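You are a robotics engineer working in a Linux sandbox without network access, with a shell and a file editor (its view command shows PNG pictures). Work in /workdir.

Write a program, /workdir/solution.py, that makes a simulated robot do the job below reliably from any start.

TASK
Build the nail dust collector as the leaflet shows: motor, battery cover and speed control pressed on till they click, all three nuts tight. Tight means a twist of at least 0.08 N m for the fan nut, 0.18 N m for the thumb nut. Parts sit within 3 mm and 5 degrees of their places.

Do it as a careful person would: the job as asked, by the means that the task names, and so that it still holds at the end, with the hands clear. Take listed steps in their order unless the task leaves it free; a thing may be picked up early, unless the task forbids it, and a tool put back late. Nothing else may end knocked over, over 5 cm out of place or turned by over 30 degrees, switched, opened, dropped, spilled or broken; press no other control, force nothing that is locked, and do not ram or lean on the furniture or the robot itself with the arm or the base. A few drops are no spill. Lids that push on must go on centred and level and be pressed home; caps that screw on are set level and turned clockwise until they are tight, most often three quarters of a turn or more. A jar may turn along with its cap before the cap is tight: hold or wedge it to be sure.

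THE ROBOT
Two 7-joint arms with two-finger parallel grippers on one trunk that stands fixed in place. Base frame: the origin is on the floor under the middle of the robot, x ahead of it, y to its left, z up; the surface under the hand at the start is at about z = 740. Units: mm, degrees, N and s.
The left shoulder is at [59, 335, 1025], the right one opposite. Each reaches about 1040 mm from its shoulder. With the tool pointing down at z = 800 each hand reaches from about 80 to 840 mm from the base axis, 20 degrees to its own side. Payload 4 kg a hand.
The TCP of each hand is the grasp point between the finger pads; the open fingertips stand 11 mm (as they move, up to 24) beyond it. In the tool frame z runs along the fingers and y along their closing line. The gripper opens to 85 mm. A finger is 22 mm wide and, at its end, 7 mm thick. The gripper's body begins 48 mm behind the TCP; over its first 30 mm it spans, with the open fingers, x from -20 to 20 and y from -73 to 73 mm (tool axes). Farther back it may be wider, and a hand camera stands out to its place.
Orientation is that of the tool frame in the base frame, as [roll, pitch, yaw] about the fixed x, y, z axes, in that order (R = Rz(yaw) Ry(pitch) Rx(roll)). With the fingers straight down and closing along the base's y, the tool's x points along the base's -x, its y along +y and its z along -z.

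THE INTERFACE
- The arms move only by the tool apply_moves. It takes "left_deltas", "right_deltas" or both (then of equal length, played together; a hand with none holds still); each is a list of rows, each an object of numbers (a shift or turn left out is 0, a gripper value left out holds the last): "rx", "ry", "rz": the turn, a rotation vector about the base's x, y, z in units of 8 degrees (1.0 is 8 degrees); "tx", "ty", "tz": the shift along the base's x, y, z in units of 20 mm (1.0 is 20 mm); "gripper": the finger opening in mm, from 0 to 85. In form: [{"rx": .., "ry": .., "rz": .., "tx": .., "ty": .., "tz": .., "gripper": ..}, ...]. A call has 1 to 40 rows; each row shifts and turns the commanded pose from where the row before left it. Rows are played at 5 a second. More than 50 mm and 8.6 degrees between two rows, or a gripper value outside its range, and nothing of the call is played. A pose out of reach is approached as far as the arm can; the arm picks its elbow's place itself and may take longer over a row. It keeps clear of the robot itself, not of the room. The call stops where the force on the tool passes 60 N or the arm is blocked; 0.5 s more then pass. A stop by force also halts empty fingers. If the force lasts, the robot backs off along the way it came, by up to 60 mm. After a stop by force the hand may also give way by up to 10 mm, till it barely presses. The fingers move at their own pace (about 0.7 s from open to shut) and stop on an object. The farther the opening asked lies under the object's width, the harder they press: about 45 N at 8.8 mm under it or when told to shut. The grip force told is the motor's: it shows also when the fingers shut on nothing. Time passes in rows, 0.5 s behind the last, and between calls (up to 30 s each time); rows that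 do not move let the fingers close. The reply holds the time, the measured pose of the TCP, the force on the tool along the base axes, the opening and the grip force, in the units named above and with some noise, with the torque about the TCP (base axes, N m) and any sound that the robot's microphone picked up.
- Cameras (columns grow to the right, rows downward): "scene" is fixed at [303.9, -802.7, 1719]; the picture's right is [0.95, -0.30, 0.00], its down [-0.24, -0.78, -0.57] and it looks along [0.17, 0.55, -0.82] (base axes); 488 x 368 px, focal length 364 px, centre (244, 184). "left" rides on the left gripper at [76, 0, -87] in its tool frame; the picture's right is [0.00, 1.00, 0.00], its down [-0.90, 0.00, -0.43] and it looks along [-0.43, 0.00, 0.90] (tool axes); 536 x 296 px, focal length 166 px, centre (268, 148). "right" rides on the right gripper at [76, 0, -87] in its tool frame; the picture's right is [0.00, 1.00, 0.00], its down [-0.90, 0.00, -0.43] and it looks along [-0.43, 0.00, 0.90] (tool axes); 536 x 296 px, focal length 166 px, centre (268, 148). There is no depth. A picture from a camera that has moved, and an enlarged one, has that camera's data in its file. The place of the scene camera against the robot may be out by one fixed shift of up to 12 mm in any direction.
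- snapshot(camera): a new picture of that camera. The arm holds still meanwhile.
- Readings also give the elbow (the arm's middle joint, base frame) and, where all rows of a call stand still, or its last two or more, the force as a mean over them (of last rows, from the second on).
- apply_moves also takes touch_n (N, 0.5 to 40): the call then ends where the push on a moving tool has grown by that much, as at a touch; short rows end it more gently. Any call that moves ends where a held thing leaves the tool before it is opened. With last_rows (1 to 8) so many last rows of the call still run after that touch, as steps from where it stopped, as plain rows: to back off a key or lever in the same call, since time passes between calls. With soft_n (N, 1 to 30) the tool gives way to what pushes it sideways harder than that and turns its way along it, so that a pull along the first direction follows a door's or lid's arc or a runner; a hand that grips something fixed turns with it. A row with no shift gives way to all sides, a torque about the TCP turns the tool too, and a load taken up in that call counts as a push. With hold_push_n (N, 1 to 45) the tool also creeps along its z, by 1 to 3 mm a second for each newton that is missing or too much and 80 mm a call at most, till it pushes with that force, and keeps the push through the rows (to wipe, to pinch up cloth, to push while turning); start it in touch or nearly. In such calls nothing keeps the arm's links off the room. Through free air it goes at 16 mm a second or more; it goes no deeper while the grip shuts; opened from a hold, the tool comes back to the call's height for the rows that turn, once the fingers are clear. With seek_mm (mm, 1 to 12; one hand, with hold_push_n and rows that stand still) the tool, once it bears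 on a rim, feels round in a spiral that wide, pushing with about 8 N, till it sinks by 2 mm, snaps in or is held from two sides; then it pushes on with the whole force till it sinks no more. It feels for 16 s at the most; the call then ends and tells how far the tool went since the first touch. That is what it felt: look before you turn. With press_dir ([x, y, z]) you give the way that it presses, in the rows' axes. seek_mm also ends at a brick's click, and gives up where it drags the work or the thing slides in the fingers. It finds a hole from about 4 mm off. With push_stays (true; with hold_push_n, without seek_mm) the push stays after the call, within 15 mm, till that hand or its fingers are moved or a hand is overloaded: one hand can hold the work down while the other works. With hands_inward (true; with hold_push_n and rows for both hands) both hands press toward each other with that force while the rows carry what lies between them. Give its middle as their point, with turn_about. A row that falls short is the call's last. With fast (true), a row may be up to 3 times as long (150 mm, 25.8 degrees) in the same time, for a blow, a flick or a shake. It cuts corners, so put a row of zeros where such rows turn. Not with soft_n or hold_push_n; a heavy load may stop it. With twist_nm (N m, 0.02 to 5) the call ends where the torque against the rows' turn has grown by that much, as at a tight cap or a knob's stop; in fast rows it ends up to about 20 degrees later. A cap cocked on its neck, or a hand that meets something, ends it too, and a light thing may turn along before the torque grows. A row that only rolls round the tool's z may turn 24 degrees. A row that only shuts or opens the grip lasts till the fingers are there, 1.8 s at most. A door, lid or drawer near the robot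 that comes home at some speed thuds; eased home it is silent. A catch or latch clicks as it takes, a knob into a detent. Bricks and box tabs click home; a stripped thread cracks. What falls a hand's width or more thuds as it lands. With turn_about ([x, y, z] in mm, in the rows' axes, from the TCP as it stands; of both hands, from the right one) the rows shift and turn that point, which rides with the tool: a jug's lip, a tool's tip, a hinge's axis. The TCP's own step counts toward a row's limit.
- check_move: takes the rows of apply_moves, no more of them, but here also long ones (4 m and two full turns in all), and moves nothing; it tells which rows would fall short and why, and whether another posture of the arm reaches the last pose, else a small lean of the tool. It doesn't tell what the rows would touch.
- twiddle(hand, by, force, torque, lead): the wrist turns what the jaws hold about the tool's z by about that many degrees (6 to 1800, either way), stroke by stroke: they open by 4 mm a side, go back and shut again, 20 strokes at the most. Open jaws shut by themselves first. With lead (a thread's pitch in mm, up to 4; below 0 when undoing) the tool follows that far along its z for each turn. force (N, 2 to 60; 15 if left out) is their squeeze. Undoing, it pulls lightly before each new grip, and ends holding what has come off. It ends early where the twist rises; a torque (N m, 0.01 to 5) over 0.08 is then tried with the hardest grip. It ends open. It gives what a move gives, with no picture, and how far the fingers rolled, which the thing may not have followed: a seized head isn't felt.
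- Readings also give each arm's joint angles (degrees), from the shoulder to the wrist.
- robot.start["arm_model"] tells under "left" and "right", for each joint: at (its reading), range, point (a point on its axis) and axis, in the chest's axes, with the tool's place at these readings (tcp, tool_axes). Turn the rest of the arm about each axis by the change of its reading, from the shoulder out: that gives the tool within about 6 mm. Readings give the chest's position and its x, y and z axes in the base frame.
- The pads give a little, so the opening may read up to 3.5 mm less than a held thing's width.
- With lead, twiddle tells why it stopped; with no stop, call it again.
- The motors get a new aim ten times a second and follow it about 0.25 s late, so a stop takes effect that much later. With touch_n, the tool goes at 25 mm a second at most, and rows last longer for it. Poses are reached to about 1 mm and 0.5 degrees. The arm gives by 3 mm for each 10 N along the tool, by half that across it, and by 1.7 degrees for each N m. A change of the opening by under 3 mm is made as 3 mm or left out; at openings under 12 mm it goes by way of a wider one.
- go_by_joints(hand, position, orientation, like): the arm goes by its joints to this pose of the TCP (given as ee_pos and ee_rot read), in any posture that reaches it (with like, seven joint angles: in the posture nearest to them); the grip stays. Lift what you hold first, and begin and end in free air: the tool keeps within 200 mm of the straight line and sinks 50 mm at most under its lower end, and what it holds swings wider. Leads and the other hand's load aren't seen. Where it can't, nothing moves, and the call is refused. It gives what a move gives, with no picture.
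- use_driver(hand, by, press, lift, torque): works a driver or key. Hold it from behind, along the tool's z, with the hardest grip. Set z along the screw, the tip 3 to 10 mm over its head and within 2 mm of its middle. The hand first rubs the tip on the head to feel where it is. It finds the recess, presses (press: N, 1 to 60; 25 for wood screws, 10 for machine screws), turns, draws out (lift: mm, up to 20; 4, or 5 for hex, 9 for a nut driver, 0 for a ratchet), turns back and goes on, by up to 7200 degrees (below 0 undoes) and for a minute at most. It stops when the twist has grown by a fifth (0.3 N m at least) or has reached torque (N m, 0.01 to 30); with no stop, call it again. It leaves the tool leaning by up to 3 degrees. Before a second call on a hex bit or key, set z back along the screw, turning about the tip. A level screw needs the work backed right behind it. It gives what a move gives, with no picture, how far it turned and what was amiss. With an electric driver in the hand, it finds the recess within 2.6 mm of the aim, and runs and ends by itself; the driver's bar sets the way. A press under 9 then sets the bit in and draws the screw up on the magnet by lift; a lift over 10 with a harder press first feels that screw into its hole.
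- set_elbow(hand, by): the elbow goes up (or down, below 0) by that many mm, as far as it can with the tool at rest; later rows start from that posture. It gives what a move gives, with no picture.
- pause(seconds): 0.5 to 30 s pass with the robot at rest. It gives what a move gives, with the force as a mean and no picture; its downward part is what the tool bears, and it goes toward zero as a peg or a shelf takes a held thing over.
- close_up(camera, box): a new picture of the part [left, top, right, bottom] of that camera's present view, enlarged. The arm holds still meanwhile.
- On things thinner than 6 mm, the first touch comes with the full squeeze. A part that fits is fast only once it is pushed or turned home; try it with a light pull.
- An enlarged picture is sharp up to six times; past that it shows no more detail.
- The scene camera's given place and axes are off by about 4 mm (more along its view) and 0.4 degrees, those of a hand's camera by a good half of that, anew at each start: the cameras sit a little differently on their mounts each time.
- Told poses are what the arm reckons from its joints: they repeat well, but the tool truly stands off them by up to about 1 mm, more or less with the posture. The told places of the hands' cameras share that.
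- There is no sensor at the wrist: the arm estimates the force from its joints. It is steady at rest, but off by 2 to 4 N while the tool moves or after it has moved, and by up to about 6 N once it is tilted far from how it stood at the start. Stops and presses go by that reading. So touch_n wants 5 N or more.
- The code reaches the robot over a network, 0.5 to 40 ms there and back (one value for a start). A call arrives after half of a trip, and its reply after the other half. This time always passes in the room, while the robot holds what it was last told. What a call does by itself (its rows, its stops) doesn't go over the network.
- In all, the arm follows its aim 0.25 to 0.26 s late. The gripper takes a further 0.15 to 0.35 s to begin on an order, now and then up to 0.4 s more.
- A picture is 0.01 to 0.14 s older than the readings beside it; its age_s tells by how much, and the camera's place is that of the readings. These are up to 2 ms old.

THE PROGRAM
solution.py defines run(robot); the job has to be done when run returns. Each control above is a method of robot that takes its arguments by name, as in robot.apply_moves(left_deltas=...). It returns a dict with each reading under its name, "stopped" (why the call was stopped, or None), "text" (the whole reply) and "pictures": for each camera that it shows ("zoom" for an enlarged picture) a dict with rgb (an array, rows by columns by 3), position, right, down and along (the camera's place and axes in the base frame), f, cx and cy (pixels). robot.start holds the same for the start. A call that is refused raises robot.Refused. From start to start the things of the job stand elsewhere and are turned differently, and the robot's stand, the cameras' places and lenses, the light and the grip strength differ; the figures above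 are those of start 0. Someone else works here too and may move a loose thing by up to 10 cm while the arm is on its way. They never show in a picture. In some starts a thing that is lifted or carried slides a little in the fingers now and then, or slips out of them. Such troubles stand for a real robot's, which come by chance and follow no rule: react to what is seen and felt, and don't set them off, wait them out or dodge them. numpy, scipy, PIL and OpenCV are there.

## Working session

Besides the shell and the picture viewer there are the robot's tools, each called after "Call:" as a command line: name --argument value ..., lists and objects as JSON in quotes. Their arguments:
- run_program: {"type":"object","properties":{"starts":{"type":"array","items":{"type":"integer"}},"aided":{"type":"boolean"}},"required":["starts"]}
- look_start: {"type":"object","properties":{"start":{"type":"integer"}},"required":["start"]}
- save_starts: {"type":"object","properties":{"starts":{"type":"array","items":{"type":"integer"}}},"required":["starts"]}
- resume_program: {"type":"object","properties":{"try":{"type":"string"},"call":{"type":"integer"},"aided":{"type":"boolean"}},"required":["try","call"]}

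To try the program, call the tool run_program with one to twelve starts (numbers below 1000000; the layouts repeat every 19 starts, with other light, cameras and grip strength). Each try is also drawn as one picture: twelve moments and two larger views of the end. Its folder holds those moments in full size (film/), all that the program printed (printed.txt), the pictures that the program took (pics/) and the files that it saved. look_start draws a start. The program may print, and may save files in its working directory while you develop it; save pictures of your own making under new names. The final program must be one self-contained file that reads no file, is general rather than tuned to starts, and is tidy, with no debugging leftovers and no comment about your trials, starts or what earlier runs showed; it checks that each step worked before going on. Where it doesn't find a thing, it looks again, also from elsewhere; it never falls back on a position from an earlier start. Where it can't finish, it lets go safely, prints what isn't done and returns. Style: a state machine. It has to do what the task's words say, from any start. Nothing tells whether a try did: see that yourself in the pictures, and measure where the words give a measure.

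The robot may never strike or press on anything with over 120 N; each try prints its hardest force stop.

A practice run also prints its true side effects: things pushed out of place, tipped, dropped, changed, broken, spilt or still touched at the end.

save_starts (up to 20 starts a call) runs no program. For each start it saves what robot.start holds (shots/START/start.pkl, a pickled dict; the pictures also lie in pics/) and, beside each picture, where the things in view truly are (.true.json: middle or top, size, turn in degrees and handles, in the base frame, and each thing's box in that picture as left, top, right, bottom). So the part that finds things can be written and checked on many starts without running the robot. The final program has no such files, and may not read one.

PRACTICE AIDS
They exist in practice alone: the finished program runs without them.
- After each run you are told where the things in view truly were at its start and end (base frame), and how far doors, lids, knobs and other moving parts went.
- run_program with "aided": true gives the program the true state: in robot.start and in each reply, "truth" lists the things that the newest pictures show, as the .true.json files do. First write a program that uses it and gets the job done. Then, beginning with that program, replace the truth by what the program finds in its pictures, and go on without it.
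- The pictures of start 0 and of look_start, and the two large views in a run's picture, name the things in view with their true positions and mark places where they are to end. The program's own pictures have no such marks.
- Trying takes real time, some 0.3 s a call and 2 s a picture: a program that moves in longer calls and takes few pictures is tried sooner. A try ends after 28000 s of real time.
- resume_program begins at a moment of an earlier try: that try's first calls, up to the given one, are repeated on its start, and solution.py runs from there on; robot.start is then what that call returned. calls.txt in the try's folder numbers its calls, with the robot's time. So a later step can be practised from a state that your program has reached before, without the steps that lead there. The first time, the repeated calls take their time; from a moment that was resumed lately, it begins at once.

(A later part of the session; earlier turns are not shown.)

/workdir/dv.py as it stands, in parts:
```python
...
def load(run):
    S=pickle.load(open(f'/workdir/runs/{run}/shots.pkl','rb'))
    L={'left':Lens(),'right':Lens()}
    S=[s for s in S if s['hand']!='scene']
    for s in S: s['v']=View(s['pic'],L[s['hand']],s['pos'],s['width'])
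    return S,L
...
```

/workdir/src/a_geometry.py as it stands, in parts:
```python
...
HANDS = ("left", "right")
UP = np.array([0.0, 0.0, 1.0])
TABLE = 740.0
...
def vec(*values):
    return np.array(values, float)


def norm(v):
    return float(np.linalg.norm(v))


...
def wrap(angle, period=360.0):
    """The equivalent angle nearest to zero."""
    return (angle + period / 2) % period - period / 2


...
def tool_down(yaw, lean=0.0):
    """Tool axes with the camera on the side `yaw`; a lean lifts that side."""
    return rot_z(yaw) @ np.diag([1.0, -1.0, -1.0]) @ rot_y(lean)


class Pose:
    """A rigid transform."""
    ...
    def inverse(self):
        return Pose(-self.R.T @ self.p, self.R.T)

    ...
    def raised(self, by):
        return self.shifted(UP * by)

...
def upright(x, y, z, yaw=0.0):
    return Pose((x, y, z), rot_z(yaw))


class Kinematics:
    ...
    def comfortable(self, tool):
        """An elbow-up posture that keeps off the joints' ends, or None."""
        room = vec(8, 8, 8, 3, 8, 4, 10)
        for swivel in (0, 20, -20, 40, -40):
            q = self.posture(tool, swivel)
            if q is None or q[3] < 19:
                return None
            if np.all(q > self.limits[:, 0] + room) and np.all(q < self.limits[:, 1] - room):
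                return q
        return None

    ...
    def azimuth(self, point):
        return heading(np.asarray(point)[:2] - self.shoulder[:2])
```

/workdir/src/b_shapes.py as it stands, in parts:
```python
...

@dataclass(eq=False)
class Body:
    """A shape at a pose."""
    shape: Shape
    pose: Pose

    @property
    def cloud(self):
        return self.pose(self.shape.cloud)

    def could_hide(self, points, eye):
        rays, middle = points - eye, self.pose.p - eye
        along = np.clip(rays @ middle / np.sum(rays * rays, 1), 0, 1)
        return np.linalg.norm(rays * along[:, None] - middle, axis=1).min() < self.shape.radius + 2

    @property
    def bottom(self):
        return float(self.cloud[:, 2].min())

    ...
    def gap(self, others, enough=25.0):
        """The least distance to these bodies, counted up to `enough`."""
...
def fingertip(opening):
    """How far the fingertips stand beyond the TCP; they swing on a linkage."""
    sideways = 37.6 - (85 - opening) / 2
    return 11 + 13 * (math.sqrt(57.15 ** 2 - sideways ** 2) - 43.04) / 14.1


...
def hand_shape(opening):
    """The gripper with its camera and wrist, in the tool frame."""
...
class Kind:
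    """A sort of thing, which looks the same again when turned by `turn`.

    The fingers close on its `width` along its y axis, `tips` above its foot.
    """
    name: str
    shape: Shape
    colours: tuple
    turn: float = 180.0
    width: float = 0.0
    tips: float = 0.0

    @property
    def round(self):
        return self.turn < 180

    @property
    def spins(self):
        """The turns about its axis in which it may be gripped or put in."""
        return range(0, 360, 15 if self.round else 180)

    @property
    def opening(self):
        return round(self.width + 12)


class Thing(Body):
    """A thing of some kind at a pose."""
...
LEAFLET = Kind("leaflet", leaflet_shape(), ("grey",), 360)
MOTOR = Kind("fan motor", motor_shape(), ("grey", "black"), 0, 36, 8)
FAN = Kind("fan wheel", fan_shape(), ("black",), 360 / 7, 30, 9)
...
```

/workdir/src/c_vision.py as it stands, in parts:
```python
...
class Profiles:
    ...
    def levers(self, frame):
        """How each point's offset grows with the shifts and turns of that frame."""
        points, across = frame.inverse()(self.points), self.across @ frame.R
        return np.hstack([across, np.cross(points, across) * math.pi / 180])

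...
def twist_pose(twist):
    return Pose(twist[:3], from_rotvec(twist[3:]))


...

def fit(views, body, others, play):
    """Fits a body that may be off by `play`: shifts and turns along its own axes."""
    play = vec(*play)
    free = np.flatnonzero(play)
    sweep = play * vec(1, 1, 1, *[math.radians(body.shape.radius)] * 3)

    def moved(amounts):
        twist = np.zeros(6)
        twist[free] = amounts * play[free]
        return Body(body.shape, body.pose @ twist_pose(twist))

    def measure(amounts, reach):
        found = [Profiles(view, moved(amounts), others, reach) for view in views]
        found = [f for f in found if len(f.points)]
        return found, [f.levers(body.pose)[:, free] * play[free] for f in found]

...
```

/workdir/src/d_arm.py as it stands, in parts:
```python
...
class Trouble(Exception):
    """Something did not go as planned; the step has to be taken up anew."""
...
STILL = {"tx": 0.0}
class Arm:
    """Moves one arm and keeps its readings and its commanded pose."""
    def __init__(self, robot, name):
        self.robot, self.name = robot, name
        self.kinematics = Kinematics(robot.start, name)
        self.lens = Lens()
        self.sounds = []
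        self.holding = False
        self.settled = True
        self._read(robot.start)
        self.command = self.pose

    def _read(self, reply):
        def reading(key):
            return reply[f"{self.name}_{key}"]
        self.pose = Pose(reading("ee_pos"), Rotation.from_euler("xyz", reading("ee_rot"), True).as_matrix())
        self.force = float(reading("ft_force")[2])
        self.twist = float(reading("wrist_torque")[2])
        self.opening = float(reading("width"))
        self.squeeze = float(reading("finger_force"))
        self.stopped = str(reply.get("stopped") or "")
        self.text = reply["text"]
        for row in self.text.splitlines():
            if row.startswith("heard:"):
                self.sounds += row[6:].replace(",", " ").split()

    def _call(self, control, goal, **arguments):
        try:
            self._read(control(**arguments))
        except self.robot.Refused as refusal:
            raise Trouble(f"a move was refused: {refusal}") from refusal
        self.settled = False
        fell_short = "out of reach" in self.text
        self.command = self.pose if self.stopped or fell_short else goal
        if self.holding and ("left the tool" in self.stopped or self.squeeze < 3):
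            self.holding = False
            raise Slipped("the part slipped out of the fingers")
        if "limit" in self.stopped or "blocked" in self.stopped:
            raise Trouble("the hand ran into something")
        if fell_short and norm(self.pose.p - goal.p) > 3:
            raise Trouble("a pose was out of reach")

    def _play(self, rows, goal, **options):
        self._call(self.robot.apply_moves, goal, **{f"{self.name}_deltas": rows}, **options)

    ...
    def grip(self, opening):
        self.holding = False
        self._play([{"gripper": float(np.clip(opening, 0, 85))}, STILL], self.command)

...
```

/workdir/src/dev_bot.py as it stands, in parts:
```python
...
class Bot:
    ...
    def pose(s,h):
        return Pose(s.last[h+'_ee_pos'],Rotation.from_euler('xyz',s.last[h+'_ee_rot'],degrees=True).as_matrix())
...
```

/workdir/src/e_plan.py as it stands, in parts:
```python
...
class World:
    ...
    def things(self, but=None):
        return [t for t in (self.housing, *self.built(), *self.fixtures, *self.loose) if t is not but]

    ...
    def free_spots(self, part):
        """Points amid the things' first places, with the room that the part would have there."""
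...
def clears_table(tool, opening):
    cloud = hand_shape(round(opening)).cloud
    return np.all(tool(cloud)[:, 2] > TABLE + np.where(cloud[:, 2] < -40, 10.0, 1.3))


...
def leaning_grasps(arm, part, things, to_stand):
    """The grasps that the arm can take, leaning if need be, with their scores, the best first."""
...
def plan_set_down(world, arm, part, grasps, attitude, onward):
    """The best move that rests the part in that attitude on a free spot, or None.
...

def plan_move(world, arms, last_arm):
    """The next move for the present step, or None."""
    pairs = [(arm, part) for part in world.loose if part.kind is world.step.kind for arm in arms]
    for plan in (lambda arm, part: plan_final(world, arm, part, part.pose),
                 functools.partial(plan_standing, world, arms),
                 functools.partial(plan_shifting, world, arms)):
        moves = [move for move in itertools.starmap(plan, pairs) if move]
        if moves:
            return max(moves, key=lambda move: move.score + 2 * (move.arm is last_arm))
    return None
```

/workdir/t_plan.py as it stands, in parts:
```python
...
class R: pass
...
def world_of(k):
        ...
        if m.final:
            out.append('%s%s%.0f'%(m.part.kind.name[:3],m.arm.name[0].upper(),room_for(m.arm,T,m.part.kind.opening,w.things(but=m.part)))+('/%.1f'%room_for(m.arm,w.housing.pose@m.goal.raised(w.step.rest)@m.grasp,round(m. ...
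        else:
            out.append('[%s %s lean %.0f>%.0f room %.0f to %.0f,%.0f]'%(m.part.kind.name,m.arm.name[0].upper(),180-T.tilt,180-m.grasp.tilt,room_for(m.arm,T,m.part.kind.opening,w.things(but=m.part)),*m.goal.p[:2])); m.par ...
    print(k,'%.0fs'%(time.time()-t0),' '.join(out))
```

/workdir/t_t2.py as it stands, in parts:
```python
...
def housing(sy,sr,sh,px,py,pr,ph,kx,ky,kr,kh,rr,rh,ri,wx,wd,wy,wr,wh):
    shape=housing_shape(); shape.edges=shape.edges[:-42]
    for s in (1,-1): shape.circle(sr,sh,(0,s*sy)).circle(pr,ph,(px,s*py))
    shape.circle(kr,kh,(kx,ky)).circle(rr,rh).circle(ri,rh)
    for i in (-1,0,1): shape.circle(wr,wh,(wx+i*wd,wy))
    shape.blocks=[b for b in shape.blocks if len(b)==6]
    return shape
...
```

```bash
cd /workdir && python3 - <<'EOF'
import re
def sub(path, old, new):
    s=open(path).read(); assert s.count(old)==1,(path,old,s.count(old)); open(path,'w').write(s.replace(old,new))
sub('src/a_geometry.py','room = vec(8, 8, 8, 3, 8, 4, 10)','room = vec(8, 8, 8, 1, 8, 4, 10)')
sub('src/c_vision.py','''def fit(views, body, others, play):
    """Fits a body that may be off by `play`: shifts and turns along its own axes."""
    play = vec(*play)
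''','''def fit(views, body, others, play, frame=None):
    """Fits a body that may be off by `play`: shifts and turns along its own or that frame's axes."""
    play, frame = vec(*play), frame or body.pose
''')
sub('src/c_vision.py','return Body(body.shape, body.pose @ twist_pose(twist))','return Body(body.shape, frame @ twist_pose(twist) @ frame.inverse() @ body.pose)')
sub('src/c_vision.py','[f.levers(body.pose)[:, free] * play[free] for f in found]','[f.levers(frame)[:, free] * play[free] for f in found]')
sub('src/d_arm.py','''        self.holding = False
        self.settled = True
''','''        self.held_width = None
        self.settled = True
''')
sub('src/d_arm.py','''        if self.holding and ("left the tool" in self.stopped or self.squeeze < 3):
            self.holding = False
''','''        if self.held_width and ("left the tool" in self.stopped or self.opening < self.held_width - 3):
            self.held_width = None
''')
sub('src/d_arm.py','''        self.holding = False
        self._play([{"gripper": float(np.clip(opening, 0, 85))}, STILL], self.command)
''','''        self.held_width = None
        self._play([{"gripper": float(np.clip(opening, 0, 85))}, STILL], self.command)

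    def hold(self, width):
        """Shuts the fingers firmly on a thing of that width."""
        self.grip(width - 10)
        if not max(width - 4.5, 2.5) < self.opening < width + 2.5:
            raise Trouble("the fingers did not close on the part")
        self.held_width = self.opening
''')
sub('src/d_arm.py','''        self.squeeze = float(reading("finger_force"))
''','')
sub('src/e_plan.py','''def plan_move(world, arms, last_arm):''','''def plan_clearing(world, arms, arm, part):
    """Takes a neighbour that is in the way of the part to a free spot."""
    def onward(pose):
        return 0.0 if norm(pose.p - part.pose.p) > 170 else None

    for other in sorted(world.loose, key=lambda thing: norm(thing.pose.p - part.pose.p))[1:]:
        if norm(other.pose.p - part.pose.p) > 110 + other.shape.radius:
            break
        rest = [thing for thing in world.things(but=part) if thing is not other]
        if any(leaning_grasps(any_arm, part, rest, False) for any_arm in arms):
            grasps = leaning_grasps(arm, other, world.things(but=other), True)
            move = plan_set_down(world, arm, other, grasps, upright(0, 0, TABLE), onward)
            if move:
                return move
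    return None


def plan_move(world, arms, last_arm):''')
sub('src/e_plan.py','''                 functools.partial(plan_shifting, world, arms)):''','''                 functools.partial(plan_shifting, world, arms),
                 functools.partial(plan_clearing, world, arms)):''')
EOF
python3 t_plan.py 5 15 0
```

```text
5 11s **FAIL fan motor [fan wheel L lean 0>0 room 14 to 488,207] fanR14 fanR14 batR14 [battery R lean 8>8 room 14 to 688,-368] batR14 [battery R lean 32>32 room 14 to 738,-368] batR14 batR14 speR14 filR14 filR14 [grille L lean 0>0 room 14 to 538,207] griR14 thuR14 thuR14 wriR14
15 10s [fan motor L lean 25>65 room 11 to 460,241] fanL14 fanL14 fanL14 batL14 batR14 batR14 batR14 speR14 filR14 filR14 griL14 thuL14 thuL14 wriR14
0 11s [fan motor L lean 40>130 room 5 to 532,76] [fan motor L lean 25>65 room 14 to 582,51] fanL14/6.4 fanL14/9.6 fanL14/9.6 batR14/8.3 batR14/4.8 batR14/4.0 batR14/6.6 speR14/4.1 filR14/14.0 filR14/14.0 griL14/7.9 thuL14/9.4 thuR11/9.4 wriR14/3.0
```

```bash
cd /workdir && cat > t_p2.py <<'EOF'
from t_plan import *
k=5
r=R(); r.start=pickle.load(open(f'shots/{k}/start.pkl','rb')); arms=[Arm(r,h) for h in HANDS]
w=world_of(k)
for t in w.things(): print(t.kind.name,t.pose.p,round(t.pose.yaw),t.pose.R[:,2])
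part=[t for t in w.loose if t.kind is MOTOR][0]; kind=MOTOR
for arm in arms:
  for spin,lean in itertools.product(kind.spins,range(-130,131,5)):
    Rr=tool_down(spin,lean); _,slant,down=(part.pose.R@Rr)[2]
    if abs(slant)>.3 or down>-.7: continue
    for aside,depth in ((0,9),(3,7),(6,5),(0,5)):
        on_pad=vec(-np.sign(lean)*aside,0,fingertip(kind.width)-depth)
        g=Pose(vec(0,0,kind.tips+6)-Rr@on_pad,Rr); tool=part.pose@g
        if not clears_table(tool,kind.width): continue
        if arm.kinematics.comfortable(tool) is None: break
        b=Body(hand_shape(kind.opening),tool)
        gaps=sorted((round(b.gap([t],14),1),t.kind.name) for t in w.things(but=part))[:3]
        print(arm.name,spin,lean,'tilt %.0f slant %.2f'%(180-tool.tilt,slant),gaps); break
EOF
python3 t_p2.py
```

```text
housing [ 640. -116.  740.] 0 [0. 0. 1.]
leaflet [ 838. -141.  740.] 0 [0. 0. 1.]
fan wheel [502. 266. 740.] -104 [0. 0. 1.]
battery [ 899. -394.  740.] 5 [0. 0. 1.]
battery [ 422. -340.  740.] -178 [0. 0. 1.]
battery [ 754. -142.  740.] 30 [0. 0. 1.]
filter [ 536. -355.  740.] -98 [0. 0. 1.]
filter [ 555. -461.  740.] -88 [0. 0. 1.]
grille [688. 143. 740.] -111 [0. 0. 1.]
wrist pad [ 563. -541.  740.] 2 [0. 0. 1.]
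fan motor [756.67 -99.86 758.  ] 59 [0.52 0.86 0.  ]
fan nut [ 478. -122.  740.] 3 [0. 0. 1.]
battery cover [ 608. -625.  740.] 178 [0. 0. 1.]
speed control [ 465. -188.  740.] -24 [0. 0. 1.]
thumb nut [430.  40. 740.] -64 [0. 0. 1.]
thumb nut [ 427. -401.  740.] -140 [0. 0. 1.]
right 0 95 tilt 5 slant 0.00 [(-4.8, 'housing'), (14.0, 'battery'), (14.0, 'battery')]
right 0 100 tilt 10 slant 0.00 [(-6.3, 'housing'), (12.5, 'battery'), (14.0, 'battery')]
right 0 105 tilt 15 slant 0.00 [(-8.7, 'housing'), (8.3, 'battery'), (14.0, 'battery')]
right 0 110 tilt 20 slant 0.00 [(-10.6, 'housing'), (4.3, 'battery'), (14.0, 'battery')]
right 0 115 tilt 25 slant 0.00 [(-12.5, 'housing'), (1.1, 'battery'), (14.0, 'battery')]
right 0 120 tilt 30 slant 0.00 [(-14.3, 'housing'), (-2.6, 'battery'), (14.0, 'battery')]
right 0 125 tilt 35 slant 0.00 [(-14.1, 'housing'), (-5.4, 'battery'), (14.0, 'battery')]
right 0 130 tilt 40 slant 0.00 [(-14.9, 'housing'), (-8.2, 'battery'), (14.0, 'battery')]
right 15 110 tilt 25 slant -0.26 [(-3.0, 'housing'), (5.0, 'battery'), (14.0, 'battery')]
right 15 115 tilt 29 slant -0.26 [(-2.6, 'housing'), (0.6, 'battery'), (14.0, 'battery')]
right 15 120 tilt 33 slant -0.26 [(-4.8, 'housing'), (-3.1, 'battery'), (14.0, 'battery')]
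right 15 125 tilt 38 slant -0.26 [(-7.9, 'housing'), (-7.2, 'battery'), (14.0, 'battery')]
right 15 130 tilt 42 slant -0.26 [(-12.8, 'housing'), (-9.8, 'battery'), (14.0, 'battery')]
right 165 -130 tilt 42 slant -0.26 [(-15.6, 'housing'), (-6.3, 'battery'), (14.0, 'battery')]
right 165 -125 tilt 38 slant -0.26 [(-20.2, 'housing'), (-3.9, 'battery'), (14.0, 'battery')]
right 165 -120 tilt 33 slant -0.26 [(-21.4, 'housing'), (1.1, 'battery'), (14.0, 'battery')]
right 165 -115 tilt 29 slant -0.26 [(-14.2, 'housing'), (5.9, 'battery'), (14.0, 'battery')]
right 165 -110 tilt 25 slant -0.26 [(-14.5, 'housing'), (9.7, 'battery'), (14.0, 'battery')]
right 165 -105 tilt 21 slant -0.26 [(-14.9, 'housing'), (14.0, 'battery'), (14.0, 'battery')]
right 165 -100 tilt 18 slant -0.26 [(-14.9, 'housing'), (14.0, 'battery'), (14.0, 'battery')]
right 165 -95 tilt 16 slant -0.26 [(-14.7, 'housing'), (14.0, 'battery'), (14.0, 'battery')]
right 165 -90 tilt 15 slant -0.26 [(-14.3, 'housing'), (14.0, 'battery'), (14.0, 'battery')]
right 165 -85 tilt 16 slant -0.26 [(-14.2, 'housing'), (14.0, 'battery'), (14.0, 'battery')]
right 180 -130 tilt 40 slant -0.00 [(-16.6, 'housing'), (-8.2, 'battery'), (14.0, 'battery')]
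right 180 -125 tilt 35 slant -0.00 [(-20.3, 'housing'), (-5.4, 'battery'), (14.0, 'battery')]
right 180 -120 tilt 30 slant -0.00 [(-21.2, 'housing'), (-2.6, 'battery'), (14.0, 'battery')]
right 180 -115 tilt 25 slant -0.00 [(-13.5, 'housing'), (1.1, 'battery'), (14.0, 'battery')]
right 180 -110 tilt 20 slant -0.00 [(-10.6, 'housing'), (4.3, 'battery'), (14.0, 'battery')]
right 180 -105 tilt 15 slant -0.00 [(-8.7, 'housing'), (8.3, 'battery'), (14.0, 'battery')]
right 180 -100 tilt 10 slant -0.00 [(-6.3, 'housing'), (12.5, 'battery'), (14.0, 'battery')]
right 180 -95 tilt 5 slant -0.00 [(-4.8, 'housing'), (14.0, 'battery'), (14.0, 'battery')]
right 195 -130 tilt 42 slant 0.26 [(-20.7, 'housing'), (-9.8, 'battery'), (14.0, 'battery')]
right 195 -125 tilt 38 slant 0.26 [(-21.6, 'housing'), (-7.2, 'battery'), (14.0, 'battery')]
right 195 -120 tilt 33 slant 0.26 [(-18.5, 'housing'), (-3.1, 'battery'), (14.0, 'battery')]
right 195 -115 tilt 29 slant 0.26 [(-11.4, 'housing'), (0.6, 'battery'), (14.0, 'battery')]
right 195 -110 tilt 25 slant 0.26 [(-3.6, 'housing'), (5.0, 'battery'), (14.0, 'battery')]
right 345 85 tilt 16 slant 0.26 [(-14.2, 'housing'), (14.0, 'battery'), (14.0, 'battery')]
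right 345 90 tilt 15 slant 0.26 [(-14.3, 'housing'), (14.0, 'battery'), (14.0, 'battery')]
right 345 95 tilt 16 slant 0.26 [(-14.7, 'housing'), (14.0, 'battery'), (14.0, 'battery')]
right 345 100 tilt 18 slant 0.26 [(-14.9, 'housing'), (14.0, 'battery'), (14.0, 'battery')]
right 345 105 tilt 21 slant 0.26 [(-14.9, 'housing'), (14.0, 'battery'), (14.0, 'battery')]
right 345 110 tilt 25 slant 0.26 [(-14.5, 'housing'), (9.7, 'battery'), (14.0, 'battery')]
right 345 115 tilt 29 slant 0.26 [(-14.2, 'housing'), (5.9, 'battery'), (14.0, 'battery')]
right 345 120 tilt 33 slant 0.26 [(-14.6, 'housing'), (1.1, 'battery'), (14.0, 'battery')]
right 345 125 tilt 38 slant 0.26 [(-12.6, 'housing'), (-3.9, 'battery'), (14.0, 'battery')]
right 345 130 tilt 42 slant 0.26 [(-12.9, 'housing'), (-6.3, 'battery'), (14.0, 'battery')]
```

```bash
cd /workdir && python3 - <<'EOF'
def sub(path, old, new):
    s=open(path).read(); assert s.count(old)==1,(path,old,s.count(old)); open(path,'w').write(s.replace(old,new))
sub('src/b_shapes.py','''    The fingers close on its `width` along its y axis, `tips` above its foot.
''','''    The fingers close on its `width` along its y axis, `tips` above its foot.
    Where that cannot be done, a `stem` gives another width and height.
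''')
sub('src/b_shapes.py','''    tips: float = 0.0
''','''    tips: float = 0.0
    stem: tuple = ()
''')
sub('src/b_shapes.py','''
    @property
    def opening(self):
        return round(self.width + 12)
''','')
sub('src/b_shapes.py','("grey", "black"), 0, 36, 8)','("grey", "black"), 0, 36, 8, (5.6, 26))')
s=open('src/e_plan.py').read()
head=s[:s.index('@dataclass(eq=False)\nclass Move:')]
body='''class Grasp(Pose):
    """The tool's pose in a part's frame, and the width that the fingers close on."""

    def __init__(self, p, R, width):
        super().__init__(p, R)
        self.width, self.opening = width, round(width + 12)


@dataclass(eq=False)
class Move:
    """One arm takes a part to a goal.

    The goal of a final move is in the housing's frame; any other sets the part
    down where it can be taken better or is out of the way.
    """
    arm: Arm
    part: Thing
    grasp: Grasp
    goal: Pose
    final: bool
    score: float


STROKE = 288.0


def clears_table(tool, opening):
    cloud = hand_shape(round(opening)).cloud
    return np.all(tool(cloud)[:, 2] > TABLE + np.where(cloud[:, 2] < -40, 10.0, 1.3))


def room_for(arm, tool, opening, things):
    """The gap that the hand has at this pose; under zero if it cannot be there."""
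    if arm.kinematics.comfortable(tool) is None or not clears_table(tool, opening):
        return -1.0
    return Body(hand_shape(opening), tool).gap(things, 14.0)


def ease(arm, tool):
    """A small preference for a camera that faces away from the shoulder."""
    return -abs(wrap(tool.yaw - arm.kinematics.azimuth(tool.p))) / 100


def upright_grasp(width, tips, spin):
    return Grasp((0, 0, tips + fingertip(width)), tool_down(spin), width)


def leaning_grasp(width, tips, spin, lean, aside, depth):
    """A grasp with the part's axis `depth` up the finger pads and `aside` of their middle."""
    R = tool_down(spin, lean)
    on_pad = vec(-np.sign(lean) * aside, 0, fingertip(width) - depth)
    return Grasp(vec(0, 0, tips + 6) - R @ on_pad, R, width)


def plan_final(world, arm, part, pose):
    """The best move that takes the part from this pose straight to its place, or None."""
    if pose.tilt > 10:
        return None
    step, kind, things = world.step, part.kind, world.things(but=part)

    def rated(tool, opening, least):
        room = room_for(arm, tool, opening, things)
        return room + ease(arm, tool) if room >= least else -math.inf

    grasps = [upright_grasp(kind.width, kind.tips, spin) for spin in kind.spins]
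    take, grasp = max(((rated(pose @ g, g.opening, 2.0), g) for g in grasps), key=lambda pair: pair[0])
    place = world.housing.pose @ step.place
    spins = kind.spins
    if step.screws:
        spins = [arm.kinematics.azimuth(place.p) + STROKE / 2 - (place @ grasp).yaw]
    put, spin = max((rated(place @ upright(0, 0, step.rest, spin) @ grasp, grasp.opening - 6, 0.0), spin)
                    for spin in spins)
    if take + put == -math.inf:
        return None
    return Move(arm, part, grasp, step.place @ upright(0, 0, 0, spin), True, take + put / 4)


def possible_grasps(arm, part, things, to_stand):
    """The grasps that the arm can take, leaning if need be, with their scores, the best first."""
    kind, found = part.kind, []
    alone = [Body(kind.shape, Pose())]
    holds = [(kind.width, kind.tips)] + ([kind.stem] if kind.stem and not to_stand else [])
    leans = range(-130, 131, 5) if part.pose.tilt > 45 else range(-40, 41, 8)
    for hold, spin, lean in itertools.product(holds, kind.spins, leans):
        _, slant, downward = (part.pose.R @ tool_down(spin, lean))[2]
        if abs(slant) > 0.3 or downward > -0.7:
            continue
        for aside, depth in ((0, 9), (3, 7), (6, 5), (0, 5)):
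            grasp = leaning_grasp(*hold, spin, lean, aside, depth) if lean else upright_grasp(*hold, spin)
            tool = part.pose @ grasp
            if not all(clears_table(t, grasp.width) for t in [tool] + [grasp.raised(TABLE)] * to_stand):
                continue
            room = room_for(arm, tool, grasp.opening, things)
            if room >= 2.0 and Body(hand_shape(grasp.opening), grasp).gap(alone) > 0.8:
                steepest = max(180 - tool.tilt, abs(lean) * to_stand)
                drawback = steepest / 8 + 10 * abs(slant) + 8 * (hold is kind.stem)
                found.append((room + ease(arm, tool) + depth / 3 - drawback, grasp))
            break
    return sorted(found, key=lambda pair: -pair[0])


def plan_set_down(world, arm, part, grasps, attitude, onward):
    """The best move that rests the part in that attitude on a free spot, or None.

    `onward` rates what can be done with it from there, or gives None.
    """
    if not grasps:
        return None
    things, place = world.things(but=part), (world.housing.pose @ world.step.place).p
    spots, rooms = world.free_spots(part)
    merit = np.minimum(rooms, 70) - 0.05 * (np.linalg.norm(spots - part.pose.p[:2], axis=1)
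                                            + np.linalg.norm(spots - place[:2], axis=1))
    moves, tried = [], []
    for index in np.argsort(-merit):
        if rooms[index] < 5 or any(norm(spots[index] - spot) < 40 for spot in tried):
            continue
        tried.append(spots[index])
        options = []
        for (score, grasp), yaw in itertools.product(grasps[:4], range(0, 360, 30)):
            goal = upright(*spots[index], 0, yaw) @ attitude
            room = room_for(arm, goal @ grasp, grasp.opening, things)
            if room >= 6.0 and arm.kinematics.comfortable((goal @ grasp).raised(70)) is not None:
                options.append(Move(arm, part, grasp, goal, False, score + room + ease(arm, goal @ grasp)))
        best = max(options, key=lambda move: move.score, default=None)
        prospect = onward(best.goal) if best else None
        if prospect is not None:
            best.score += prospect + merit[index] / 10
            moves.append(best)
        if len(moves) == 3:
            break
    return max(moves, key=lambda move: move.score, default=None)


def plan_standing(world, arms, arm, part):
    """Stands the part where a final move can start."""
    def onward(pose):
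        moves = [plan_final(world, other, part, pose) for other in arms]
        return max((move.score for move in moves if move), default=None)

    grasps = possible_grasps(arm, part, world.things(but=part), True)
    return plan_set_down(world, arm, part, grasps, upright(0, 0, TABLE), onward)


def plan_shifting(world, arms, arm, part):
    """Brings a lying part out to where it can be stood up."""
    def onward(pose):
        grasps = [possible_grasps(other, Thing(part.kind, pose), things, True) for other in arms]
        return max((found[0][0] for found in grasps if found), default=None)

    things = world.things(but=part)
    attitude = Pose(UP * part.pose.p[2], part.pose.R)
    return plan_set_down(world, arm, part, possible_grasps(arm, part, things, False), attitude, onward)


def plan_clearing(world, arms, arm, part):
    """Takes a neighbour that is in the way of the part to a free spot."""
    def onward(pose):
        return 0.0 if norm(pose.p - part.pose.p) > 170 else None

    for other in sorted(world.loose, key=lambda thing: norm(thing.pose.p - part.pose.p))[1:4]:
        rest = [thing for thing in world.things(but=part) if thing is not other]
        if any(possible_grasps(any_arm, part, rest, False) for any_arm in arms):
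            grasps = possible_grasps(arm, other, world.things(but=other), True)
            move = plan_set_down(world, arm, other, grasps, upright(0, 0, TABLE), onward)
            if move:
                return move
    return None


def plan_move(world, arms, last_arm):
    """The next move for the present step, or None."""
    pairs = [(arm, part) for part in world.loose if part.kind is world.step.kind for arm in arms]
    for plan in (lambda arm, part: plan_final(world, arm, part, part.pose),
                 functools.partial(plan_standing, world, arms),
                 functools.partial(plan_shifting, world, arms),
                 functools.partial(plan_clearing, world, arms)):
        moves = [move for move in itertools.starmap(plan, pairs) if move]
        if moves:
            return max(moves, key=lambda move: move.score + 2 * (move.arm is last_arm))
    return None
'''
open('src/e_plan.py','w').write(head+body)
s=open('t_plan.py').read().replace('m.part.kind.opening','m.grasp.opening').replace("room %.0f to","w%.0f room %.0f to").replace("180-m.grasp.tilt,room_for","180-m.grasp.tilt,m.grasp.width,room_for")
open('t_plan.py','w').write(s)
EOF
(python3 t_plan.py 0 1 2 3 4 5 6 7 8 9 > /tmp/p1.txt 2>&1 &  python3 t_plan.py 10 11 12 13 14 15 16 17 18 > /tmp/p2.txt 2>&1; wait; cat /tmp/p1.txt /tmp/p2.txt)
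```

```text
0 11s [fan motor L lean 40>130 w36 room 5 to 532,76] [fan motor L lean 25>65 w36 room 14 to 582,51] fanL14/6.4 fanL14/9.6 fanL14/9.6 batR14/8.3 batR14/4.8 batR14/4.0 batR14/6.6 speR14/4.1 filR14/14.0 filR14/14.0 griL14/7.9 thuL14/9.4 thuR11/9.4 wriR14/3.0
1 8s [fan motor L lean 40>50 w36 room 14 to 536,441] fanL14 fanL14 fanL14 batL14 batR14 [battery R lean 8>8 w18 room 14 to 586,-309] batR14 batR14 speR14 filR14 filR14 griL14 thuL14 thuL14 wriR14
2 6s [fan motor L lean 40>50 w36 room 14 to 400,324] fanL14 fanL14 fanL14 batL14 batL14 batR14 batR14 speR14 filR14 filR14 griL14 thuL14 thuL14 wriR14
3 13s [fan motor L lean 0>90 w36 room 14 to 336,242] [fan motor L lean 45>45 w36 room 14 to 336,242] fanL14 fanL14 fanL14 batL14 batL14 batR14 batR14 speR14 filR14 filR14 griL14 thuL14 thuL14 wriR14
4 15s [fan motor L lean 33>120 w36 room 6 to 527,50] [fan motor L lean 45>45 w36 room 14 to 452,25] fanR14 fanR14 fanR14 batR14 batR14 batR9 [battery cover R lean 8>8 w34 room 14 to 752,-525] batR14 speR14 filR14 filR14 [grille L lean 0>0 w6 room 14 to 552,175] griR14 thuR14 thuR14 wriR14
5 18s **FAIL fan motor [fan wheel L lean 0>0 w30 room 14 to 488,207] fanR14 fanR14 batR14 [battery R lean 8>8 w18 room 14 to 688,-368] batR14 [battery R lean 32>32 w18 room 14 to 738,-368] batR14 batR14 speR14 filR14 filR14 [grille L lean 0>0 w6 room 14 to 538,207] griR14 thuR14 thuR14 wriR14
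6 7s [fan motor R lean 45>45 w36 room 14 to 446,98] fanR14 fanR14 fanR14 batR14 batR14 batR9 batR14 speR14 filR14 filR14 griL14 thuL14 thuR14 wriR14
7 13s [fan motor L lean 40>50 w36 room 14 to 478,199] fanL14 fanL14 fanL14 batR14 batR14 [battery R lean 8>8 w18 room 14 to 753,-276] batR14 batR13 speR14 filR14 filR14 griL14 thuL14 thuR14 [wrist pad R lean 8>8 w43 room 14 to 478,-276] wriR14
8 17s [fan motor L lean 0>90 w36 room 14 to 338,-19] [fan motor L lean 35>55 w36 room 14 to 338,-19] fanL14 fanL14 fanL14 batL14 batL14 batR14 batR14 speR14 filR14 filR14 griL14 thuL14 thuL14 wriR14
9 7s [fan motor L lean 29>65 w36 room 9 to 420,59] fanL14 fanL14 fanL14 batR14 batR14 batR14 batR14 speR14 filR14 filR14 griL14 thuL14 thuL14 wriR14
10 8s [fan motor L lean 45>45 w36 room 14 to 354,-27] fanL14 fanL14 fanL14 batR14 batR14 batR14 batR14 speR14 filR14 filR14 griR14 thuR14 thuR14 wriR14
11 14s [fan motor R lean 0>90 w36 room 14 to 463,190] [fan motor L lean 40>50 w36 room 14 to 463,190] fanL14 fanL14 fanL14 batL14 batR14 batR14 batR14 speR14 filR14 filR14 griL14 thuL14 thuL14 wriR14
12 6s [fan motor L lean 45>45 w36 room 14 to 511,182] fanL14 fanL14 fanL13 batR14 batR14 batR14 batR14 speR14 filR14 filR14 griL14 thuL14 thuR14 wriR14
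13 5s [fan motor L lean 33>60 w36 room 4 to 429,163] fanL14 fanL14 fanL14 batL14 batL14 batR14 batR14 speR14 filR14 filR14 griL14 (thumb nut unseen) (thumb nut unseen) wriR14
14 9s [fan motor L lean 45>45 w36 room 14 to 471,259] fanL14 fanL14 [fan nut R lean 8>8 w25 room 14 to 471,259] fanR14 batR14 batR14 batR14 [battery cover R lean 8>8 w34 room 14 to 721,-391] batR14 speR14 filR14 filR14 griL14 thuL8 thuR5 wriR14
15 8s [fan motor L lean 25>65 w36 room 11 to 460,241] fanL14 fanL14 fanL14 batL14 batR14 batR14 batR14 speR14 filR14 filR14 griL14 thuL14 thuL14 wriR14
16 8s [fan motor R lean 45>45 w36 room 14 to 350,141] fanR14 fanR14 fanR3 batR14 batR14 batR14 batR14 speR13 filR14 filR14 griL14 thuL14 thuL7 wriR14
17 17s [fan motor R lean 16>95 w36 room 9 to 416,105] [fan motor R lean 45>45 w36 room 14 to 416,105] fanR14 fanL14 fanL14 batR14 batR14 [battery L lean 8>8 w18 room 14 to 491,-120] batL14 batR14 speR14 [filter R lean 0>0 w6 room 14 to 416,280] filL14 filR14 griL14 thuL14 thuL14 wriL14
18 12s [fan motor R lean 25>65 w36 room 11 to 439,86] fanR14 fanL14 fanL12 batR14 batR14 [battery R lean 8>8 w18 room 14 to 614,-139] batR14 batR14 speR14 filL14 filR14 griL14 thuL14 thuL14 wriR14
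```

```bash
cd /workdir && cat > t_p2.py <<'EOF'
from t_plan import *
k=5
r=R(); r.start=pickle.load(open(f'shots/{k}/start.pkl','rb')); arms=[Arm(r,h) for h in HANDS]
w=world_of(k)
part=[t for t in w.loose if t.kind is MOTOR][0]; kind=MOTOR
for arm in arms:
  for spin,lean in itertools.product((0,15,180,195),range(-130,131,5)):
    Rr=tool_down(spin,lean); _,slant,down=(part.pose.R@Rr)[2]
    if abs(slant)>.3 or down>-.7: continue
    for aside,depth in ((0,9),(3,7),(6,5),(0,5)):
        g=leaning_grasp(*kind.stem,spin,lean,aside,depth); tool=part.pose@g
        if not clears_table(tool,g.width): continue
        if arm.kinematics.comfortable(tool) is None: break
        b=Body(hand_shape(g.opening),tool)
        gaps=sorted((round(b.gap([t],14),1),t.kind.name) for t in w.things())[:3]
        print(arm.name,spin,lean,aside,depth,'tilt %.0f slant %.2f'%(180-tool.tilt,slant),gaps)
EOF
python3 t_p2.py | head -60
```

```text
right 0 100 0 9 tilt 10 slant 0.00 [(-5.2, 'housing'), (0.6, 'fan motor'), (14.0, 'battery')]
right 0 100 3 7 tilt 10 slant 0.00 [(-3.2, 'housing'), (2.9, 'fan motor'), (14.0, 'battery')]
right 0 100 6 5 tilt 10 slant 0.00 [(-1.2, 'housing'), (5.9, 'fan motor'), (14.0, 'battery')]
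right 0 100 0 5 tilt 10 slant 0.00 [(-2.3, 'housing'), (0.2, 'fan motor'), (14.0, 'battery')]
right 0 105 0 9 tilt 15 slant 0.00 [(-7.4, 'housing'), (-0.8, 'fan motor'), (14.0, 'battery')]
right 0 105 3 7 tilt 15 slant 0.00 [(-4.5, 'housing'), (2.1, 'fan motor'), (14.0, 'battery')]
right 0 105 6 5 tilt 15 slant 0.00 [(-2.8, 'housing'), (4.2, 'fan motor'), (14.0, 'battery')]
right 0 105 0 5 tilt 15 slant 0.00 [(-4.2, 'housing'), (-1.0, 'fan motor'), (14.0, 'battery')]
right 0 110 0 9 tilt 20 slant 0.00 [(-8.5, 'housing'), (-2.2, 'fan motor'), (14.0, 'battery')]
right 0 110 3 7 tilt 20 slant 0.00 [(-7.5, 'housing'), (0.8, 'fan motor'), (14.0, 'battery')]
right 0 110 6 5 tilt 20 slant 0.00 [(-4.5, 'housing'), (2.5, 'fan motor'), (14.0, 'battery')]
right 0 110 0 5 tilt 20 slant 0.00 [(-6.8, 'housing'), (-2.2, 'fan motor'), (14.0, 'battery')]
right 0 115 0 9 tilt 25 slant 0.00 [(-11.6, 'housing'), (-3.7, 'fan motor'), (14.0, 'battery')]
right 0 115 3 7 tilt 25 slant 0.00 [(-9.6, 'housing'), (-0.7, 'fan motor'), (14.0, 'battery')]
right 0 115 6 5 tilt 25 slant 0.00 [(-7.6, 'housing'), (2.1, 'fan motor'), (14.0, 'battery')]
right 0 115 0 5 tilt 25 slant 0.00 [(-9.0, 'housing'), (-3.7, 'fan motor'), (14.0, 'battery')]
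right 0 120 0 9 tilt 30 slant 0.00 [(-14.5, 'housing'), (-3.7, 'fan motor'), (9.4, 'battery')]
right 0 120 3 7 tilt 30 slant 0.00 [(-11.5, 'housing'), (-2.2, 'fan motor'), (12.4, 'battery')]
right 0 120 6 5 tilt 30 slant 0.00 [(-9.5, 'housing'), (0.8, 'fan motor'), (14.0, 'battery')]
right 0 120 0 5 tilt 30 slant 0.00 [(-11.7, 'housing'), (-4.0, 'fan motor'), (9.4, 'battery')]
right 0 125 0 9 tilt 35 slant 0.00 [(-14.6, 'housing'), (-3.7, 'fan motor'), (3.2, 'battery')]
right 0 125 3 7 tilt 35 slant 0.00 [(-14.7, 'housing'), (-3.7, 'fan motor'), (6.2, 'battery')]
right 0 125 6 5 tilt 35 slant 0.00 [(-12.7, 'housing'), (-0.8, 'fan motor'), (9.2, 'battery')]
right 0 125 0 5 tilt 35 slant 0.00 [(-14.7, 'housing'), (-4.7, 'fan motor'), (3.2, 'battery')]
right 0 130 0 9 tilt 40 slant 0.00 [(-12.9, 'housing'), (-4.7, 'fan motor'), (-3.2, 'battery')]
right 0 130 3 7 tilt 40 slant 0.00 [(-14.9, 'housing'), (-3.7, 'fan motor'), (-0.2, 'battery')]
right 0 130 6 5 tilt 40 slant 0.00 [(-14.7, 'housing'), (-2.5, 'fan motor'), (2.8, 'battery')]
right 0 130 0 5 tilt 40 slant 0.00 [(-14.7, 'housing'), (-5.3, 'fan motor'), (-3.2, 'battery')]
right 15 115 0 9 tilt 29 slant -0.26 [(-2.9, 'fan motor'), (-2.6, 'housing'), (13.9, 'battery')]
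right 15 115 3 7 tilt 29 slant -0.26 [(-1.3, 'fan motor'), (0.4, 'housing'), (14.0, 'battery')]
right 15 115 6 5 tilt 29 slant -0.26 [(1.1, 'fan motor'), (3.3, 'housing'), (14.0, 'battery')]
right 15 115 0 5 tilt 29 slant -0.26 [(-3.1, 'fan motor'), (0.9, 'housing'), (13.9, 'battery')]
right 15 120 0 9 tilt 33 slant -0.26 [(-4.4, 'fan motor'), (-4.0, 'housing'), (7.6, 'battery')]
right 15 120 3 7 tilt 33 slant -0.26 [(-2.0, 'fan motor'), (-2.0, 'housing'), (10.6, 'battery')]
right 15 120 6 5 tilt 33 slant -0.26 [(-0.3, 'housing'), (-0.0, 'fan motor'), (13.6, 'battery')]
right 15 120 0 5 tilt 33 slant -0.26 [(-4.4, 'fan motor'), (-2.8, 'housing'), (7.6, 'battery')]
right 15 125 0 9 tilt 38 slant -0.26 [(-9.0, 'housing'), (-5.3, 'fan motor'), (1.1, 'battery')]
right 15 125 3 7 tilt 38 slant -0.26 [(-6.0, 'housing'), (-2.8, 'fan motor'), (4.1, 'battery')]
right 15 125 6 5 tilt 38 slant -0.26 [(-3.0, 'housing'), (-1.7, 'fan motor'), (7.1, 'battery')]
right 15 125 0 5 tilt 38 slant -0.26 [(-5.5, 'housing'), (-5.3, 'fan motor'), (1.1, 'battery')]
right 15 130 0 9 tilt 42 slant -0.26 [(-10.9, 'housing'), (-5.6, 'battery'), (-5.3, 'fan motor')]
right 15 130 3 7 tilt 42 slant -0.26 [(-8.2, 'housing'), (-4.3, 'fan motor'), (-2.6, 'battery')]
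right 15 130 6 5 tilt 42 slant -0.26 [(-6.2, 'housing'), (-2.0, 'fan motor'), (0.4, 'battery')]
right 15 130 0 5 tilt 42 slant -0.26 [(-10.9, 'housing'), (-5.6, 'battery'), (-5.3, 'fan motor')]
right 180 -130 0 9 tilt 40 slant -0.00 [(-19.5, 'housing'), (-4.7, 'fan motor'), (-3.2, 'battery')]
right 180 -130 3 7 tilt 40 slant -0.00 [(-19.0, 'housing'), (-3.7, 'fan motor'), (-0.2, 'battery')]
right 180 -130 6 5 tilt 40 slant -0.00 [(-19.8, 'housing'), (-2.5, 'fan motor'), (2.8, 'battery')]
right 180 -130 0 5 tilt 40 slant -0.00 [(-19.5, 'housing'), (-5.3, 'fan motor'), (-3.2, 'battery')]
right 180 -125 0 9 tilt 35 slant -0.00 [(-21.6, 'housing'), (-3.7, 'fan motor'), (3.2, 'battery')]
right 180 -125 3 7 tilt 35 slant -0.00 [(-21.2, 'housing'), (-3.7, 'fan motor'), (6.2, 'battery')]
right 180 -125 6 5 tilt 35 slant -0.00 [(-21.6, 'housing'), (-0.8, 'fan motor'), (9.2, 'battery')]
right 180 -125 0 5 tilt 35 slant -0.00 [(-21.6, 'housing'), (-4.7, 'fan motor'), (3.2, 'battery')]
right 180 -120 0 9 tilt 30 slant -0.00 [(-20.1, 'housing'), (-3.7, 'fan motor'), (9.4, 'battery')]
right 180 -120 3 7 tilt 30 slant -0.00 [(-17.9, 'housing'), (-2.2, 'fan motor'), (12.4, 'battery')]
right 180 -120 6 5 tilt 30 slant -0.00 [(-16.4, 'housing'), (0.8, 'fan motor'), (14.0, 'battery')]
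right 180 -120 0 5 tilt 30 slant -0.00 [(-18.4, 'housing'), (-4.0, 'fan motor'), (9.4, 'battery')]
right 180 -115 0 9 tilt 25 slant -0.00 [(-12.5, 'housing'), (-3.7, 'fan motor'), (14.0, 'battery')]
right 180 -115 3 7 tilt 25 slant -0.00 [(-10.4, 'housing'), (-0.7, 'fan motor'), (14.0, 'battery')]
right 180 -115 6 5 tilt 25 slant -0.00 [(-7.8, 'housing'), (2.1, 'fan motor'), (14.0, 'battery')]
right 180 -115 0 5 tilt 25 slant -0.00 [(-9.7, 'housing'), (-3.7, 'fan motor'), (14.0, 'battery')]Exception ignored on flushing sys.stdout:
BrokenPipeError: [Errno 32] Broken pipe
```

```bash
cd /workdir && python3 - <<'EOF'
def sub(path, old, new):
    s=open(path).read(); assert s.count(old)==1,(path,old,s.count(old)); open(path,'w').write(s.replace(old,new))
sub('src/e_plan.py','''            room = room_for(arm, tool, grasp.opening, things)
            if room >= 2.0 and Body(hand_shape(grasp.opening), grasp).gap(alone) > 0.8:
                steepest = max(180 - tool.tilt, abs(lean) * to_stand)
                drawback = steepest / 8 + 10 * abs(slant) + 8 * (hold is kind.stem)
                found.append((room + ease(arm, tool) + depth / 3 - drawback, grasp))
            break
''','''            room = room_for(arm, tool, grasp.opening, things)
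            if room >= 2.0 and Body(hand_shape(grasp.opening), grasp).gap(alone) > 0.8:
                steepest = max(180 - tool.tilt, abs(lean) * to_stand)
                drawback = steepest / 8 + 10 * abs(slant) + 8 * (hold is kind.stem)
                found.append((room + ease(arm, tool) + depth / 3 - drawback, grasp))
                break
            if room < -6 or not lean:
                break
''')
sub('src/e_plan.py','''        return -1.0
''','''        return -math.inf
''')
EOF
python3 t_plan.py 5 4 0
```

```text
5 23s [fan motor R lean 29>115 w6 room 3 to 513,132] [fan motor L lean 45>45 w36 room 14 to 513,132] fanR14 [fan wheel R lean 8>8 w30 room 14 to 488,207] fanR14 fanR14 batR14 [battery R lean 8>8 w18 room 14 to 688,-368] batR14 [battery R lean 32>32 w18 room 14 to 738,-368] batR14 batR14 speR14 filR14 filR14 [grille L lean 0>0 w6 room 14 to 538,207] griR14 thuR14 thuR14 wriR14
4 16s [fan motor L lean 33>120 w36 room 6 to 527,50] [fan motor L lean 45>45 w36 room 14 to 452,25] fanR14 fanR14 fanR14 batR14 batR14 batR9 [battery cover R lean 8>8 w34 room 14 to 752,-525] batR14 speR14 filR14 filR14 [grille L lean 0>0 w6 room 14 to 552,175] griR14 thuR14 thuR14 wriR14
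0 13s [fan motor L lean 40>130 w36 room 5 to 532,76] [fan motor L lean 25>65 w36 room 14 to 582,51] fanL14/6.4 fanL14/9.6 fanL14/9.6 batR14/8.3 batR14/4.8 batR14/4.0 batR14/6.6 speR14/4.1 filR14/14.0 filR14/14.0 griL14/7.9 thuL14/9.4 thuR11/9.4 wriR14/3.0
```

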